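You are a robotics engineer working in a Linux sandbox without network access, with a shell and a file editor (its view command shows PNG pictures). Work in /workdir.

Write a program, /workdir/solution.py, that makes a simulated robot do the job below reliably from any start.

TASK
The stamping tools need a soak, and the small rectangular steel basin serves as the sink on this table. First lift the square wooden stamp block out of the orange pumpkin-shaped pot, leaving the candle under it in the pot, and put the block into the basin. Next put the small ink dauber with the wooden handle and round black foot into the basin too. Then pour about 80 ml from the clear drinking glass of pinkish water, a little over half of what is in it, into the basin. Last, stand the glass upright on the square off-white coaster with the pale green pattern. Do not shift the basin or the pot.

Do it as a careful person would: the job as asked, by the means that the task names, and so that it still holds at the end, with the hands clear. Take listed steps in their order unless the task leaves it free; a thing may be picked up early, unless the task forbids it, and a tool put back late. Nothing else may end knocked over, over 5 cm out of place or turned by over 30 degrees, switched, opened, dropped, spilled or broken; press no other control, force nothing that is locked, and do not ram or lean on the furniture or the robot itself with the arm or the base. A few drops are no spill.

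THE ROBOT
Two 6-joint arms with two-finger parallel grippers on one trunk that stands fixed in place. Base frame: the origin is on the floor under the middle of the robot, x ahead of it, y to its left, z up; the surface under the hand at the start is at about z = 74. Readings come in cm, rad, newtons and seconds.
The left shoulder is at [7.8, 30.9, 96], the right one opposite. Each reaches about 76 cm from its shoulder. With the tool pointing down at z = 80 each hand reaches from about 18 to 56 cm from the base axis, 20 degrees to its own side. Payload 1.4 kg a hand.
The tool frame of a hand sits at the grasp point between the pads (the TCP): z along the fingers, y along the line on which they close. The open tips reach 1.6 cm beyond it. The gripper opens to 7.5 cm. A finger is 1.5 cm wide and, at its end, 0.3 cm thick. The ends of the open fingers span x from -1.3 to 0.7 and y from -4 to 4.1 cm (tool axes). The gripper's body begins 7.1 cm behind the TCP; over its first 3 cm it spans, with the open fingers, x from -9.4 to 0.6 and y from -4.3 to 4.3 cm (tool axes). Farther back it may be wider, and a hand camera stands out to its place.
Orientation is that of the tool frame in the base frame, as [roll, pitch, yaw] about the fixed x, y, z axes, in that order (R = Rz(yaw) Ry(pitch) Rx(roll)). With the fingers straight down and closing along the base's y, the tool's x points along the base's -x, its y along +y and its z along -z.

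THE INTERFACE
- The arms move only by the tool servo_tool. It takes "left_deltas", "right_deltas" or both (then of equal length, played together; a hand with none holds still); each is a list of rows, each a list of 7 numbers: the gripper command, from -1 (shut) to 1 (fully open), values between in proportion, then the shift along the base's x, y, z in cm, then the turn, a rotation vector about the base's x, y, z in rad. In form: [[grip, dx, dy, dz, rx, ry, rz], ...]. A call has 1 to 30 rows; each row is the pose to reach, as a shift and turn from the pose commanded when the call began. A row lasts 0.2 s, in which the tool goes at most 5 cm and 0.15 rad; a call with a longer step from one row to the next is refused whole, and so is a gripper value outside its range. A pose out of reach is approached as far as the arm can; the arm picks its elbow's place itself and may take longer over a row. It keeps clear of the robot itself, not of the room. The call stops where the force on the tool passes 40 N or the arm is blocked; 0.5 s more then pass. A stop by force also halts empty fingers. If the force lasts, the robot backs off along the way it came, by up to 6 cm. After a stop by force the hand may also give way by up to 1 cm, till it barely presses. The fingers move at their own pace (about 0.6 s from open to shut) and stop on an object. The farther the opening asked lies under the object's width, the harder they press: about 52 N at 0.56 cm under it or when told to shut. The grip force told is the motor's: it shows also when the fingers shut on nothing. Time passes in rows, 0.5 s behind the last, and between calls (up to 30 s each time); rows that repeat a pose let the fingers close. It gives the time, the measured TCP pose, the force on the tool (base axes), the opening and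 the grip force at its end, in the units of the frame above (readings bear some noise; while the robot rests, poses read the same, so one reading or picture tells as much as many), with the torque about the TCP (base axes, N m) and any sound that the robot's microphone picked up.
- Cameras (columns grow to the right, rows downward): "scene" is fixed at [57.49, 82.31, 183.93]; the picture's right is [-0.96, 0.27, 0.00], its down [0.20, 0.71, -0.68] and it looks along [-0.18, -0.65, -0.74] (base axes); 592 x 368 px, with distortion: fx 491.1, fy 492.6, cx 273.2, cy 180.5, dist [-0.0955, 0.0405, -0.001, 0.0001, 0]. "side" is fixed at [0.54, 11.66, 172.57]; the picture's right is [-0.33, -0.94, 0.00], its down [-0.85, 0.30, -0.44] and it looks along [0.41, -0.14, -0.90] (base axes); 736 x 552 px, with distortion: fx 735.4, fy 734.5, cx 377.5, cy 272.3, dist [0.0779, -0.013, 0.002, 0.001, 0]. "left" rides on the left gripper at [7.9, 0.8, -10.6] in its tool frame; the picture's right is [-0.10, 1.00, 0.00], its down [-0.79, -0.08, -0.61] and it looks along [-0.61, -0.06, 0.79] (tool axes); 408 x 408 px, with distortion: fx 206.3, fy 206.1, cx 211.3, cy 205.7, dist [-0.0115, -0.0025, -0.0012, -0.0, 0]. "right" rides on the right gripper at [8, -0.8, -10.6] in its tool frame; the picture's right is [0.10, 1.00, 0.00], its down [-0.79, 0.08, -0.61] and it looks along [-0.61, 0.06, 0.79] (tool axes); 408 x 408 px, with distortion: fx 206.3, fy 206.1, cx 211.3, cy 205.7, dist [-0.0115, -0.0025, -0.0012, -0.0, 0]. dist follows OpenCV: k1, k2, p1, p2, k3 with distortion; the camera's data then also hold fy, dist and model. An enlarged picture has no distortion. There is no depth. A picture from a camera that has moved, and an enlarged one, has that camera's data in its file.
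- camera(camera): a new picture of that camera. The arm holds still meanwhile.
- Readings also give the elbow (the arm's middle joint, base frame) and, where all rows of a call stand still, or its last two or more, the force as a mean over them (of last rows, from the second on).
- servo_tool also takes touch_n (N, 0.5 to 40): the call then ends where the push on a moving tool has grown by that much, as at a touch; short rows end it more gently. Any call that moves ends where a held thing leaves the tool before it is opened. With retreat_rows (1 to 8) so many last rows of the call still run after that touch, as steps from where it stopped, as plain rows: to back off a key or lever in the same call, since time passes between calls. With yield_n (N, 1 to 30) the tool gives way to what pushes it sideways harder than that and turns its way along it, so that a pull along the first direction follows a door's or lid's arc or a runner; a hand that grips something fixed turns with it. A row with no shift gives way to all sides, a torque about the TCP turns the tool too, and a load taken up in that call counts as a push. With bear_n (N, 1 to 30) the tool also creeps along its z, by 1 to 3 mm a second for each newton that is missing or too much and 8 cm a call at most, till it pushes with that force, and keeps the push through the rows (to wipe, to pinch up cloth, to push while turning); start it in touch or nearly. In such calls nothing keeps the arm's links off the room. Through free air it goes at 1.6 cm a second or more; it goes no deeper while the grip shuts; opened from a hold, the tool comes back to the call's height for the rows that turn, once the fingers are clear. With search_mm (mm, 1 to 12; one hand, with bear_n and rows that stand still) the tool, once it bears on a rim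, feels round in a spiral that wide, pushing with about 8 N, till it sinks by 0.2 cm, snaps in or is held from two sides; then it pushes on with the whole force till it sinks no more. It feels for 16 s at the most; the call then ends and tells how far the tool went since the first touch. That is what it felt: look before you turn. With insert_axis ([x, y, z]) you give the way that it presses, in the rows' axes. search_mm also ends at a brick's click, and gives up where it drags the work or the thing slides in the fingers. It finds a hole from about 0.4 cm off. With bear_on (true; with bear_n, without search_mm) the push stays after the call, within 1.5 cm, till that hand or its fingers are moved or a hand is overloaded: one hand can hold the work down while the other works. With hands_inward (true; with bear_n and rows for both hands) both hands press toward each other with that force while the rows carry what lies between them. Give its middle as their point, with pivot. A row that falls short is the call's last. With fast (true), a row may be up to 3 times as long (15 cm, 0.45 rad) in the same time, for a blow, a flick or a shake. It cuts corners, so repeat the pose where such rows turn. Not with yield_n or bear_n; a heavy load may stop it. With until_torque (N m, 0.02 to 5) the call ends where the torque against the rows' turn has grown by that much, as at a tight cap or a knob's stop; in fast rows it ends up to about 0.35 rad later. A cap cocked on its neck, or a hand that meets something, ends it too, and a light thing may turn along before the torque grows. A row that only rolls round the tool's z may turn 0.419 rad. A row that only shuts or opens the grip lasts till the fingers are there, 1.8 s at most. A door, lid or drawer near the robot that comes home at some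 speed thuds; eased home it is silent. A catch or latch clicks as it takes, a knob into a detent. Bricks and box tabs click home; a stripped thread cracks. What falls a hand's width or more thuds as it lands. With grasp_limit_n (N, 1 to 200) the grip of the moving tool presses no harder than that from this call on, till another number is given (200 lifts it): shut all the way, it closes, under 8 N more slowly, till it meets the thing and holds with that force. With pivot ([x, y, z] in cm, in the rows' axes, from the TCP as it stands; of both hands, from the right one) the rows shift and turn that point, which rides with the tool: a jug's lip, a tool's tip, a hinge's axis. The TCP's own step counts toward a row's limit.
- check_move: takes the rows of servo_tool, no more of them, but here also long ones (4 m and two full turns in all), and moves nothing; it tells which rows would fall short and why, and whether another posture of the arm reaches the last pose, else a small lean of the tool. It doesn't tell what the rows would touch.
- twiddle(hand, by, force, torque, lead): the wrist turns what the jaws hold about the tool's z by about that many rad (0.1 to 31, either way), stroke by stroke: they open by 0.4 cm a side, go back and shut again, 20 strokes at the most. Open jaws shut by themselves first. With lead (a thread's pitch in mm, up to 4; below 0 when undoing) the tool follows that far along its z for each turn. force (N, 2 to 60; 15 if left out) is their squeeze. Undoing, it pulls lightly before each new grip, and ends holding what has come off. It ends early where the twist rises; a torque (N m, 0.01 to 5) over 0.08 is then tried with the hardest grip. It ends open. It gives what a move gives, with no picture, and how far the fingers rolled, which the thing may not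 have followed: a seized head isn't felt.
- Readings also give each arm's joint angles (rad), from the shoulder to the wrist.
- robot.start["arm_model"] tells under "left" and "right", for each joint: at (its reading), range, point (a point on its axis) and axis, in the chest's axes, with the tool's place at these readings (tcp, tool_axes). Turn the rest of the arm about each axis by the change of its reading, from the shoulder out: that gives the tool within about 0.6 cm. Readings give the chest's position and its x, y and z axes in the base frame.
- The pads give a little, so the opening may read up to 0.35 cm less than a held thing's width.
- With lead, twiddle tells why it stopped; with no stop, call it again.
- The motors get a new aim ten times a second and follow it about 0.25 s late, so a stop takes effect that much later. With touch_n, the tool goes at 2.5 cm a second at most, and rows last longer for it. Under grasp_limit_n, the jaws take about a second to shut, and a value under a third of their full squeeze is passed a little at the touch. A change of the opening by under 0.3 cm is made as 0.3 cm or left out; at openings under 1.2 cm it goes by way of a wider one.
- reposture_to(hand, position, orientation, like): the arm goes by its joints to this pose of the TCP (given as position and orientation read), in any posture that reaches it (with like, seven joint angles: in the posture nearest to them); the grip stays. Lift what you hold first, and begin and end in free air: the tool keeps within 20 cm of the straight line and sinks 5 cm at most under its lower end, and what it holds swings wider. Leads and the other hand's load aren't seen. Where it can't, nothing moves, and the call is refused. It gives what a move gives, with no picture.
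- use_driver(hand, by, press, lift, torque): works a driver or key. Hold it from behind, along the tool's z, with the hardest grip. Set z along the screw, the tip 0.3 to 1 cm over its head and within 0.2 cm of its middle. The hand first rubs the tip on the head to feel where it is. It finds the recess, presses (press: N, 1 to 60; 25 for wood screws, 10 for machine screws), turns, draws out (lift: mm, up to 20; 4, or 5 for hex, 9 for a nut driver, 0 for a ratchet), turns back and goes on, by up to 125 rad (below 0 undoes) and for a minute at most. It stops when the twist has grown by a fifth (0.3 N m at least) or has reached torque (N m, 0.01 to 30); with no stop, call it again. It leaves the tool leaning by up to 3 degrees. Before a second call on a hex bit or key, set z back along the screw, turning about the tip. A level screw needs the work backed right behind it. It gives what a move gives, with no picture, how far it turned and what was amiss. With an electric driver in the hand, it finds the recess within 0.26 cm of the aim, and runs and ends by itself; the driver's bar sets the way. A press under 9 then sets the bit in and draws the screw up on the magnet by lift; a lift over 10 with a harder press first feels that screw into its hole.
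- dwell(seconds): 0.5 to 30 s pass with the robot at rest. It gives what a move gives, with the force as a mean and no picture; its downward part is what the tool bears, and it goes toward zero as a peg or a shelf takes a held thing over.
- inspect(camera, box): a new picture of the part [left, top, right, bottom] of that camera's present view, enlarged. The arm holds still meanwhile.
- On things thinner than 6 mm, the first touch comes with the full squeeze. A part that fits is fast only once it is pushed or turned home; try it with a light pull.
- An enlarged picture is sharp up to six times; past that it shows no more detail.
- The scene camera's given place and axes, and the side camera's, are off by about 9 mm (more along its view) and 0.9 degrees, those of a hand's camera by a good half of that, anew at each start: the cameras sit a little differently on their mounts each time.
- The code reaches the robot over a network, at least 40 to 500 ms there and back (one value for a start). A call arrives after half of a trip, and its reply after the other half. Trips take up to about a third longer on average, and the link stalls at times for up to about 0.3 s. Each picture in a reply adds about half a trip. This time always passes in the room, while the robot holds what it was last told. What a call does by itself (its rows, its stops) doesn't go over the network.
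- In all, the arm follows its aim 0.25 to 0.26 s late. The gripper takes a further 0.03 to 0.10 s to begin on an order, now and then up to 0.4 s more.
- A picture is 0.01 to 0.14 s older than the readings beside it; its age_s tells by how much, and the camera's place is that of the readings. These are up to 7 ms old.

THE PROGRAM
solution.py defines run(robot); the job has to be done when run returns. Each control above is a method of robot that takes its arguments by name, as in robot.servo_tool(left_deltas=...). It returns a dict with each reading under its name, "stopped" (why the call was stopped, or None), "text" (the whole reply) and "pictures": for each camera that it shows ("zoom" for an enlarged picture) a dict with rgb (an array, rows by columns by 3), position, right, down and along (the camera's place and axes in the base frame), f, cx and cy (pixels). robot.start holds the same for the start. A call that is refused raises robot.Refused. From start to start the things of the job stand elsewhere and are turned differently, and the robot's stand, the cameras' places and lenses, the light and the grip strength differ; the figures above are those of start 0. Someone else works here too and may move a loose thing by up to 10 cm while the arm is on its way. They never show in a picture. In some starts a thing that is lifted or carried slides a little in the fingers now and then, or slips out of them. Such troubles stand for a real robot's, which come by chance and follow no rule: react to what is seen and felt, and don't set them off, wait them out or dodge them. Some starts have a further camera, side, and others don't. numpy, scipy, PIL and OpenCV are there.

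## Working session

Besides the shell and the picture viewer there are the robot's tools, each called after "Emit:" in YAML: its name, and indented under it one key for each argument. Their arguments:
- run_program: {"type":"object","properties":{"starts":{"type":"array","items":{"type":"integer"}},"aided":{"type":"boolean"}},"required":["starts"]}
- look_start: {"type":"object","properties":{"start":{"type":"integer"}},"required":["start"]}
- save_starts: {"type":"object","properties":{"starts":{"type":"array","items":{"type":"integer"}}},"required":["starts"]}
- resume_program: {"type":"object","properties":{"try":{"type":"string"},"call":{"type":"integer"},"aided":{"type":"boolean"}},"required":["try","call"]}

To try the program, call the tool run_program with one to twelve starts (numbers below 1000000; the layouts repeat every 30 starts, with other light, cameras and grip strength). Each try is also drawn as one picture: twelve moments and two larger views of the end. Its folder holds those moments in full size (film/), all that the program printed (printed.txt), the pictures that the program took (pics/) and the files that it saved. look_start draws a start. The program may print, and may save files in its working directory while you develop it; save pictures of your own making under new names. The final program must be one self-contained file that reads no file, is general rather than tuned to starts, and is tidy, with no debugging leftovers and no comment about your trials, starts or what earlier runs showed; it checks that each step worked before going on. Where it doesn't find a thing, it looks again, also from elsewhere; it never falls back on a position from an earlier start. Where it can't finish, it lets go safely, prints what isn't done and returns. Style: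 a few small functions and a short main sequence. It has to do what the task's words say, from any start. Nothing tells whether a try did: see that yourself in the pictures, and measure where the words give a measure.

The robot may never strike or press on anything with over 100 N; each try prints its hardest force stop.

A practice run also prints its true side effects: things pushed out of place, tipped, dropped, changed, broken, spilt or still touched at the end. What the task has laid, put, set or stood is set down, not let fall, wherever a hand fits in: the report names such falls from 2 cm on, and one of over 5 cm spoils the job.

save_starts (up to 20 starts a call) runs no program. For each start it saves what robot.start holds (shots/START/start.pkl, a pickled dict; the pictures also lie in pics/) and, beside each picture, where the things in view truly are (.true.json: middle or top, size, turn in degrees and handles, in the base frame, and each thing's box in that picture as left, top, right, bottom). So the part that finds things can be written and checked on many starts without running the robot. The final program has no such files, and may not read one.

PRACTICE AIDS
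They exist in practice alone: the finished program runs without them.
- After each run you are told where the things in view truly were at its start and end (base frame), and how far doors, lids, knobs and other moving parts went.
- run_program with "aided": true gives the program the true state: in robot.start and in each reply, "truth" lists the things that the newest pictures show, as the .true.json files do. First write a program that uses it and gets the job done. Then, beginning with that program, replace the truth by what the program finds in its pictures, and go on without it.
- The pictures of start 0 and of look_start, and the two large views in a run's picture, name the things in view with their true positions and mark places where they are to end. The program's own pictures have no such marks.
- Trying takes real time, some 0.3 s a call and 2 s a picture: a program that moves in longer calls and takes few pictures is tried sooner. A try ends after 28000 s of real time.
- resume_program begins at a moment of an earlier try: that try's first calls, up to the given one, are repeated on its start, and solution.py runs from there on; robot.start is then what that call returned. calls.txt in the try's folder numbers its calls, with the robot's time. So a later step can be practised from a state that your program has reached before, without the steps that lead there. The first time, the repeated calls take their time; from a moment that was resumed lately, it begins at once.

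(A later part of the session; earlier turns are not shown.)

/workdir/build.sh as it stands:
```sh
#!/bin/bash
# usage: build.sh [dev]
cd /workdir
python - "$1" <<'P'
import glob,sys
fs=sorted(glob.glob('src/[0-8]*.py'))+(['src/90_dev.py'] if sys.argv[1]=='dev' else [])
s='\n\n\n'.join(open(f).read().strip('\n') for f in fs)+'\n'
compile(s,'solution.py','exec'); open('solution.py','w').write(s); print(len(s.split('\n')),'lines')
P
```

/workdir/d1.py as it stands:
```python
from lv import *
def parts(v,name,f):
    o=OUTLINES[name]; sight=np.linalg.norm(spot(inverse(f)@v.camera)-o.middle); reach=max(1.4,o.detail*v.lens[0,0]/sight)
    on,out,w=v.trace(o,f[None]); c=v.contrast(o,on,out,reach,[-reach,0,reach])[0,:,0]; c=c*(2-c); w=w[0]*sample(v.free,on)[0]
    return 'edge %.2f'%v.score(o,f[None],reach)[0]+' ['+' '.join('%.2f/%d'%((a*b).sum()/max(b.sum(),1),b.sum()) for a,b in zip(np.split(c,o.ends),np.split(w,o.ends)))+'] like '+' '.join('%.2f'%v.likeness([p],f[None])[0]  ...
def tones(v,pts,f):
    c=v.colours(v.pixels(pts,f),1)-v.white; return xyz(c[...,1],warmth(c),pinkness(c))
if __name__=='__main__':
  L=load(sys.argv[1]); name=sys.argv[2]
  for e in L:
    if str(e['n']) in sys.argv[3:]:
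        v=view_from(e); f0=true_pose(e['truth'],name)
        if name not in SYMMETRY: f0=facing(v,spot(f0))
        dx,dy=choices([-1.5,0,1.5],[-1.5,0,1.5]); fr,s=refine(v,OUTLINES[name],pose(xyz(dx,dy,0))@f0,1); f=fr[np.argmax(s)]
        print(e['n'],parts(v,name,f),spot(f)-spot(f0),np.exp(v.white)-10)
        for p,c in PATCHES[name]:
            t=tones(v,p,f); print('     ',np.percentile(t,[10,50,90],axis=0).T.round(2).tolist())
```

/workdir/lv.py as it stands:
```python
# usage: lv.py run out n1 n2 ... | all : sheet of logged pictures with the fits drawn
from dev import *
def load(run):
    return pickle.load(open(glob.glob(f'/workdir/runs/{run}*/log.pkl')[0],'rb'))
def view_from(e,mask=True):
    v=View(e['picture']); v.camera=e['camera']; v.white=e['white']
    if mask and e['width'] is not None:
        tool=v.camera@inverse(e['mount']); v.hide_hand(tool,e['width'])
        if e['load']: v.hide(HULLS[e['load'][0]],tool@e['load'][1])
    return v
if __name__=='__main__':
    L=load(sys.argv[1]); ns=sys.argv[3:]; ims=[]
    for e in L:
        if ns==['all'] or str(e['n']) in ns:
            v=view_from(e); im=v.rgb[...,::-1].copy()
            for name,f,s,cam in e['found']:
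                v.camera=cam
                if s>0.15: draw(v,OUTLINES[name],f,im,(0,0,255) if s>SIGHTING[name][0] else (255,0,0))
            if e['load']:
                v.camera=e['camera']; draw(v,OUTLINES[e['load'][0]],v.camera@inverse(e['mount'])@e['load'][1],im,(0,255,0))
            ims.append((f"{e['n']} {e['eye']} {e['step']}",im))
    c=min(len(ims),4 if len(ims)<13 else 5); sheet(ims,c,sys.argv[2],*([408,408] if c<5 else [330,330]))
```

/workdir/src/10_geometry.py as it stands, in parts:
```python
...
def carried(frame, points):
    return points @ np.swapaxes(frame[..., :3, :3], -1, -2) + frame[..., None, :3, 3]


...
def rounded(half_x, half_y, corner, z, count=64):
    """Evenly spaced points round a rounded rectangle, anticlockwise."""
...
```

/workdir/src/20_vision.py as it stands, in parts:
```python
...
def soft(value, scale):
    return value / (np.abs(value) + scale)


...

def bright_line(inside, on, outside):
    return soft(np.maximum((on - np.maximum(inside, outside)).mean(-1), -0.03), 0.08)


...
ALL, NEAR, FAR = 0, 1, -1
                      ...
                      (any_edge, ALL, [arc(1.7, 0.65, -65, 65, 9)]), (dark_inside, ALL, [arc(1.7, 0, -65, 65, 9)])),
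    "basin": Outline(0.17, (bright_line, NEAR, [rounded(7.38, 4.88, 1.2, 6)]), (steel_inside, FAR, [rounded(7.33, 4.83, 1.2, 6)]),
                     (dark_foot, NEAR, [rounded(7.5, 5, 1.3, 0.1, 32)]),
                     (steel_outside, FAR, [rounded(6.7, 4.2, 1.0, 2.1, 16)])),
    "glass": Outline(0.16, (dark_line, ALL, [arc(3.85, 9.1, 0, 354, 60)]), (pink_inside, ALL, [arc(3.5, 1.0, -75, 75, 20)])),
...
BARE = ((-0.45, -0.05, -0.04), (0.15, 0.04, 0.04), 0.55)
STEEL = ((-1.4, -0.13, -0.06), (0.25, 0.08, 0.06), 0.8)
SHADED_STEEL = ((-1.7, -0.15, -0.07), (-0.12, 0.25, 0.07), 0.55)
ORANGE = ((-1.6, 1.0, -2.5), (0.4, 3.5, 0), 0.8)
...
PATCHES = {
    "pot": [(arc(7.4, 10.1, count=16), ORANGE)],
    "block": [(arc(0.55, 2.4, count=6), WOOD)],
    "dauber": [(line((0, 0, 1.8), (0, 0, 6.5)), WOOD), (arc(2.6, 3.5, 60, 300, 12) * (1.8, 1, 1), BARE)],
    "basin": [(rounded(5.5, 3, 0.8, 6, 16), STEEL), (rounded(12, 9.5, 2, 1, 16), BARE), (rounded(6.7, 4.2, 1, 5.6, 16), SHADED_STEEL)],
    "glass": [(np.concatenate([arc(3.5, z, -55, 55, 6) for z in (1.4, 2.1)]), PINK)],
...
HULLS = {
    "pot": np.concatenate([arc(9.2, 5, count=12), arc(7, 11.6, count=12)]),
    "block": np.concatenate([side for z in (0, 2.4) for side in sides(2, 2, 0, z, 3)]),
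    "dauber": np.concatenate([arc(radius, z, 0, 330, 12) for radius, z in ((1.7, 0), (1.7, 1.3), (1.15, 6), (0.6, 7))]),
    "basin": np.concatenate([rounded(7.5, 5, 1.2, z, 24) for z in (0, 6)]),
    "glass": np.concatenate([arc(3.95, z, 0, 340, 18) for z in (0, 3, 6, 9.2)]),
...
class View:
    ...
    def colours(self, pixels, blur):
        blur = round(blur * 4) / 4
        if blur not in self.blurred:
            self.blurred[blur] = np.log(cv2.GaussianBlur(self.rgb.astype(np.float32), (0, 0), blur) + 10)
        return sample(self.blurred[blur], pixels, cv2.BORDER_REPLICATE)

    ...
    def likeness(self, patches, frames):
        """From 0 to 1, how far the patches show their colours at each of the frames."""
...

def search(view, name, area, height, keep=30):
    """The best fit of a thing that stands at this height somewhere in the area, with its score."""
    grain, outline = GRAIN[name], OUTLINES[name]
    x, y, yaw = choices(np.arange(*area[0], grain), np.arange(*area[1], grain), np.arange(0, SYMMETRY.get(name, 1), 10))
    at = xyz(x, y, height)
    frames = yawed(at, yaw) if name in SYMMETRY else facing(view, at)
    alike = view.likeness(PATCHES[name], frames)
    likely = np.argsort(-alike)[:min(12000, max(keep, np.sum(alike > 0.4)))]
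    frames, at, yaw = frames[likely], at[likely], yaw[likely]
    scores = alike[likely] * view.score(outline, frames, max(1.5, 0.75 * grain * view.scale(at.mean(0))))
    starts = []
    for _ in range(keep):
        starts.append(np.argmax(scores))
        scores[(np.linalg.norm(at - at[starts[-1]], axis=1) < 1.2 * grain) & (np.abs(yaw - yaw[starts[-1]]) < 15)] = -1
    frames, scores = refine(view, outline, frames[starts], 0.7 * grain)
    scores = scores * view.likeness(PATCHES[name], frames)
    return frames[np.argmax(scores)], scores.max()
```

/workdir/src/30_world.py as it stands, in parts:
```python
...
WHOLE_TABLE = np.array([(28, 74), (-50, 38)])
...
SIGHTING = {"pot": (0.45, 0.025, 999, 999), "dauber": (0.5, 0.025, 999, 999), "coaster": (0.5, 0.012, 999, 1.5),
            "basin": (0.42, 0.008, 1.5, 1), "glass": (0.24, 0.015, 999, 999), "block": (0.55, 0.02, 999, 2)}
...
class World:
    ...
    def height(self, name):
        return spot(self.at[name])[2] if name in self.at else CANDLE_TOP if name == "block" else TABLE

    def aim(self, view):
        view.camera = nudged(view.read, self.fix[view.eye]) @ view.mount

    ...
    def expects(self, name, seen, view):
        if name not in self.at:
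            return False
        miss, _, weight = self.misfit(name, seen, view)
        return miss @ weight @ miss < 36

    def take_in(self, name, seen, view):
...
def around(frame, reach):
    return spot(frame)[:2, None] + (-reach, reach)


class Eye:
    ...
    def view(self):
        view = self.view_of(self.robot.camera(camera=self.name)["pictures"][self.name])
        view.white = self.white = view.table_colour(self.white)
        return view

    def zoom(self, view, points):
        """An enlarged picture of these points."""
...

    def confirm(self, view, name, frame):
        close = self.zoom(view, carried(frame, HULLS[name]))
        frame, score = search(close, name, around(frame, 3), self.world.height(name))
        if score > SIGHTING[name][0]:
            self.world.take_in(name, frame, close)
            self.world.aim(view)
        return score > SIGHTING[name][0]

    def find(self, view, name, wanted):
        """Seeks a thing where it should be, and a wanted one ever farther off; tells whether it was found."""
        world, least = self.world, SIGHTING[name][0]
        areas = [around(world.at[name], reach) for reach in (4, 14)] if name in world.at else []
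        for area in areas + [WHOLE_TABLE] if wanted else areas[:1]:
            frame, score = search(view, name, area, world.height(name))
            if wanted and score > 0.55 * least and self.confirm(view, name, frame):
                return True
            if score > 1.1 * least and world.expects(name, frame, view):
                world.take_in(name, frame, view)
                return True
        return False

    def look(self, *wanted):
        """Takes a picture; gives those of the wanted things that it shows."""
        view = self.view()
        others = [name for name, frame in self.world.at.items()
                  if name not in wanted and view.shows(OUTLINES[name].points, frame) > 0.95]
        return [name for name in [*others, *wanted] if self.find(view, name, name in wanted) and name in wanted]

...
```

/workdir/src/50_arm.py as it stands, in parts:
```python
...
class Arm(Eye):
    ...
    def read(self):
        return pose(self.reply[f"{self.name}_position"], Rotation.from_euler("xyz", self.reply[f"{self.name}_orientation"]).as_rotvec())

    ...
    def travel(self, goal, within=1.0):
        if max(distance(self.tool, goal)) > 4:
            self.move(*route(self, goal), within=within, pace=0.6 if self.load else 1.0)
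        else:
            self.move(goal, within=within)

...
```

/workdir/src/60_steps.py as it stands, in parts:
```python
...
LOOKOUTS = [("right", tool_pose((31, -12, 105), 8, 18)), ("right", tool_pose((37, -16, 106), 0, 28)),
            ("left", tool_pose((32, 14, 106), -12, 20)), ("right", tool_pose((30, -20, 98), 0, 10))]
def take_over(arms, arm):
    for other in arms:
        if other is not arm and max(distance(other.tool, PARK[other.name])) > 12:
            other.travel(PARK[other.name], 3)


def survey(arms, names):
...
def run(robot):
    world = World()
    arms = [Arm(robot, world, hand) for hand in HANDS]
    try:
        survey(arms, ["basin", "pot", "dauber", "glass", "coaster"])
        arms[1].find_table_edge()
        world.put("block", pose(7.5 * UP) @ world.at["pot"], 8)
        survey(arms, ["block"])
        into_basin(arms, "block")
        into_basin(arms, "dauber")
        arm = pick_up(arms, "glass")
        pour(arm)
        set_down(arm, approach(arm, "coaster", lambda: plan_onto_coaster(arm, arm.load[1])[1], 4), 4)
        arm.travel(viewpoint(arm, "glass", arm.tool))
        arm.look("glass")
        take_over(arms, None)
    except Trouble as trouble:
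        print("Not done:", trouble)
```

View /workdir/v/a.png

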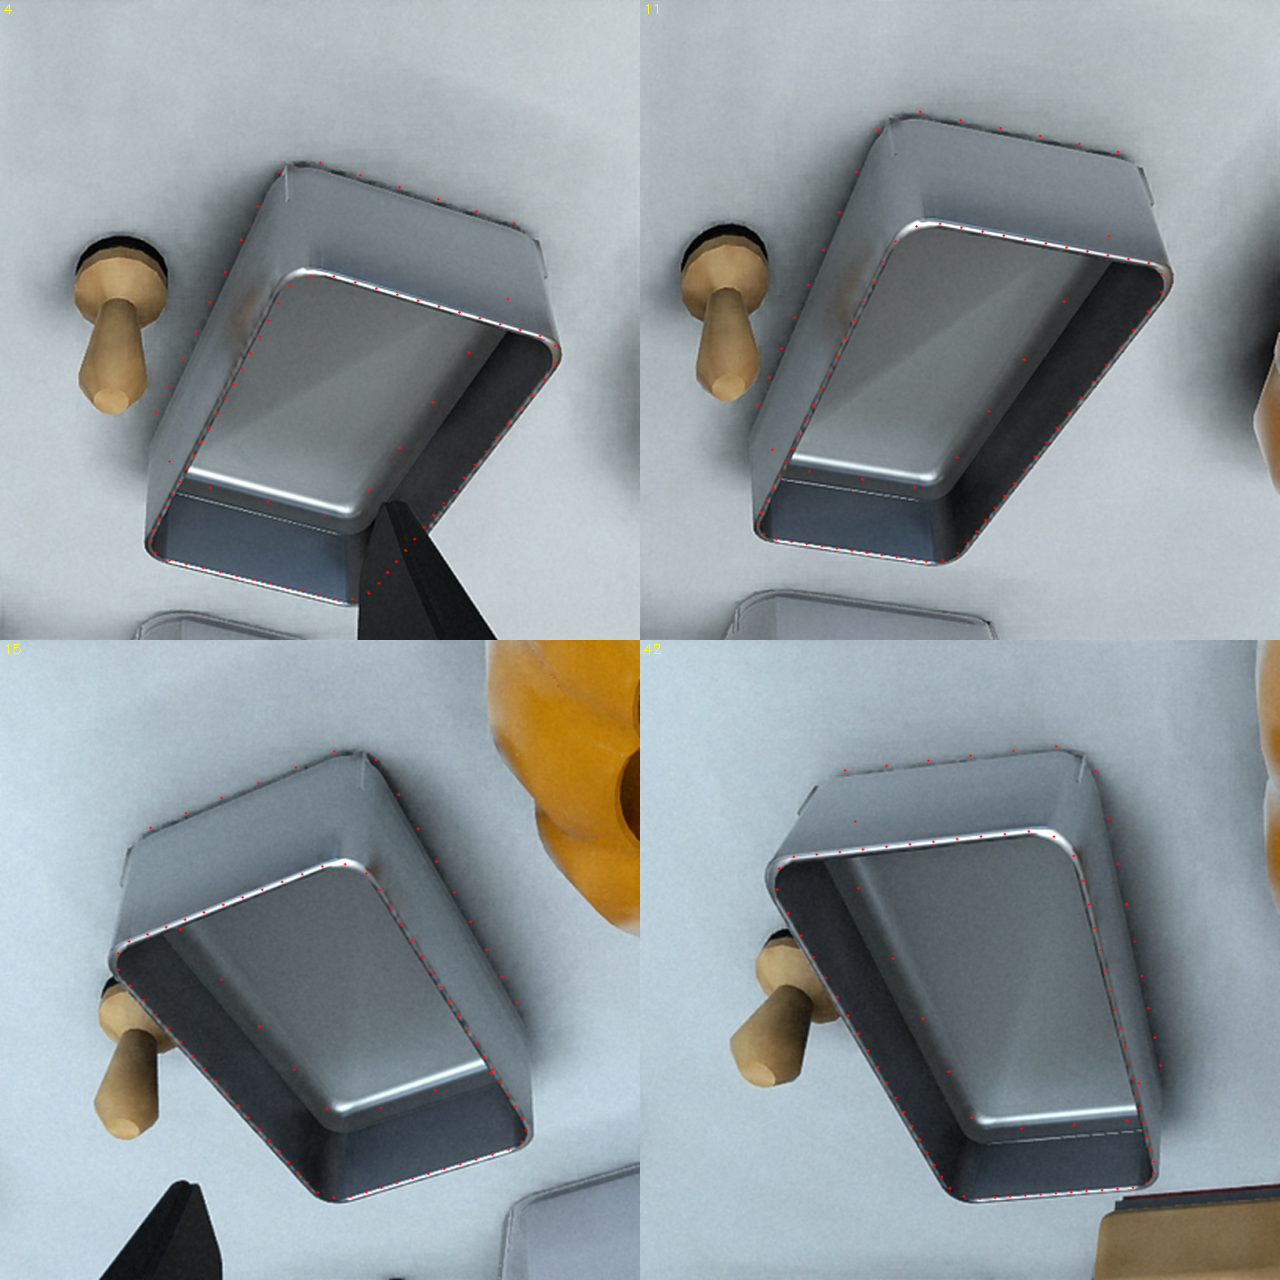

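```bash
cd /workdir; python - <<'E'
p='src/20_vision.py'; s=open(p).read()
s=s.replace('''def bright_line(inside, on, outside):
    return soft(np.maximum((on - np.maximum(inside, outside)).mean(-1), -0.03), 0.08)
''','''def any_line(inside, on, outside):
    return soft(np.maximum(np.abs((2 * on - inside - outside).mean(-1)) - 0.5 * np.abs((inside - outside).mean(-1)) - 0.04, 0), 0.12)
''')
s=s.replace("(bright_line, NEAR, [rounded(7.38, 4.88, 1.2, 6)])","(any_line, NEAR, [rounded(7.38, 4.88, 1.2, 6)])")
s=s.replace("[rounded(6.7, 4.2, 1.0, 2.1, 16)]","[rounded(7.2, 4.7, 1.1, 2.2, 16)]")
s=s.replace("STEEL = ((-1.4, -0.13, -0.06), (0.25, 0.08, 0.06), 0.8)","STEEL = ((-1.9, -0.24, -0.06), (0.25, 0.08, 0.07), 0.8)")
s=s.replace("SHADED_STEEL = ((-1.7, -0.15, -0.07)","SHADED_STEEL = ((-1.9, -0.25, -0.07)")
s=s.replace('''def search(view, name, area, height, keep=30):
    """The best fit of a thing that stands at this height somewhere in the area, with its score."""''','''def search(view, name, area, height, benefit=0.0, keep=30):
    """The best fit of a thing that stands at this height in the area, and its score; benefit excuses wrong colours."""''')
s=s.replace("    alike = view.likeness(PATCHES[name], frames)\n","    alike = benefit + (1 - benefit) * view.likeness(PATCHES[name], frames)\n")
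s=s.replace("    scores = scores * view.likeness(PATCHES[name], frames)\n","    scores = scores * (benefit + (1 - benefit) * view.likeness(PATCHES[name], frames))\n")
open(p,'w').write(s)
p='src/30_world.py'; s=open(p).read()
a=s.index("    def confirm("); b=s.index("    def look(")
s=s[:a]+'''    def confirm(self, view, name, frame):
        close = self.zoom(view, carried(frame, HULLS[name]))
        frame, score = search(close, name, around(frame, 2.5), self.world.height(name), 0.8 * self.world.expects(name, frame, view))
        if score > SIGHTING[name][0]:
            self.world.take_in(name, frame, close)
            self.world.aim(view)
        return score > SIGHTING[name][0]

    def find(self, view, name, wanted):
        """Seeks a thing where it should be, and a wanted one farther off too; tells whether it was found."""
        world, least, fits = self.world, SIGHTING[name][0], []
        if name in world.at:
            fits.append(search(view, name, around(world.at[name], 3), world.height(name), 0.8))
            fits = [fit for fit in fits if world.expects(name, fit[0], view)]
        if wanted:
            area = around(world.at[name], 13) if name in world.at else WHOLE_TABLE
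            fits.append(search(view, name, area, world.height(name)))
        frame, score = max(fits, key=lambda fit: fit[1], default=(None, 0))
        if wanted and score > 0.55 * least and self.confirm(view, name, frame):
            return True
        if score > 1.1 * least and world.expects(name, frame, view):
            world.take_in(name, frame, view)
            return True
        return False

'''+s[b:]
open(p,'w').write(s)
p='src/60_steps.py'; s=open(p).read()
s=s.replace('''        survey(arms, ["block"])
''','')
s=s.replace('''@ world.at["pot"], 8)''','''@ world.at["pot"], 8)
        take_over(arms, arms[0])
        arms[0].travel(LOOKOUTS[2][1], 3)
        arms[0].look("block")''')
open(p,'w').write(s)
E
python d1.py 008 basin 3 4 10 11 15 42 45 61 | grep edge; ./build.sh dev
```

```text
3 edge 0.64 [0.57/30 0.93/22 0.28/15 0.46/8] like 1.00 1.00 1.00 [1.78 1.9  1.58] [165.99 174.59 178.12]
4 edge 0.68 [0.62/30 0.93/23 0.62/15 0.00/8] like 1.00 1.00 1.00 [1.83 2.08 1.8 ] [141.88 149.4  152.5 ]
10 edge 0.66 [0.53/30 0.95/34 0.36/15 0.41/9] like 1.00 1.00 1.00 [1.   0.11 0.59] [152.88 161.14 164.87]
11 edge 0.71 [0.57/30 0.94/34 0.64/15 0.29/9] like 1.00 1.00 1.00 [1.67 0.53 0.22] [132.85 140.25 143.71]
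15 edge 0.78 [0.69/30 0.93/33 0.73/15 0.37/8] like 1.00 1.00 1.00 [ 0.82  0.19 -0.17] [145.91 159.32 168.24]
42 edge 0.76 [0.74/29 0.93/30 0.54/13 0.47/10] like 1.00 1.00 1.00 [0.67 0.72 0.08] [130.07 139.68 146.58]
45 edge 0.68 [0.93/12 0.91/23 0.72/6 0.67/6] like 1.00 1.00 1.00 [0.35 0.61 0.4 ] [122.28 133.06 141.29]
61 edge 0.67 [0.51/20 0.90/43 0.38/11 0.25/10] like 0.86 1.00 1.00 [-0.46 -0.4  -0.18] [183.25 191.89 195.67]
1047 lines
```

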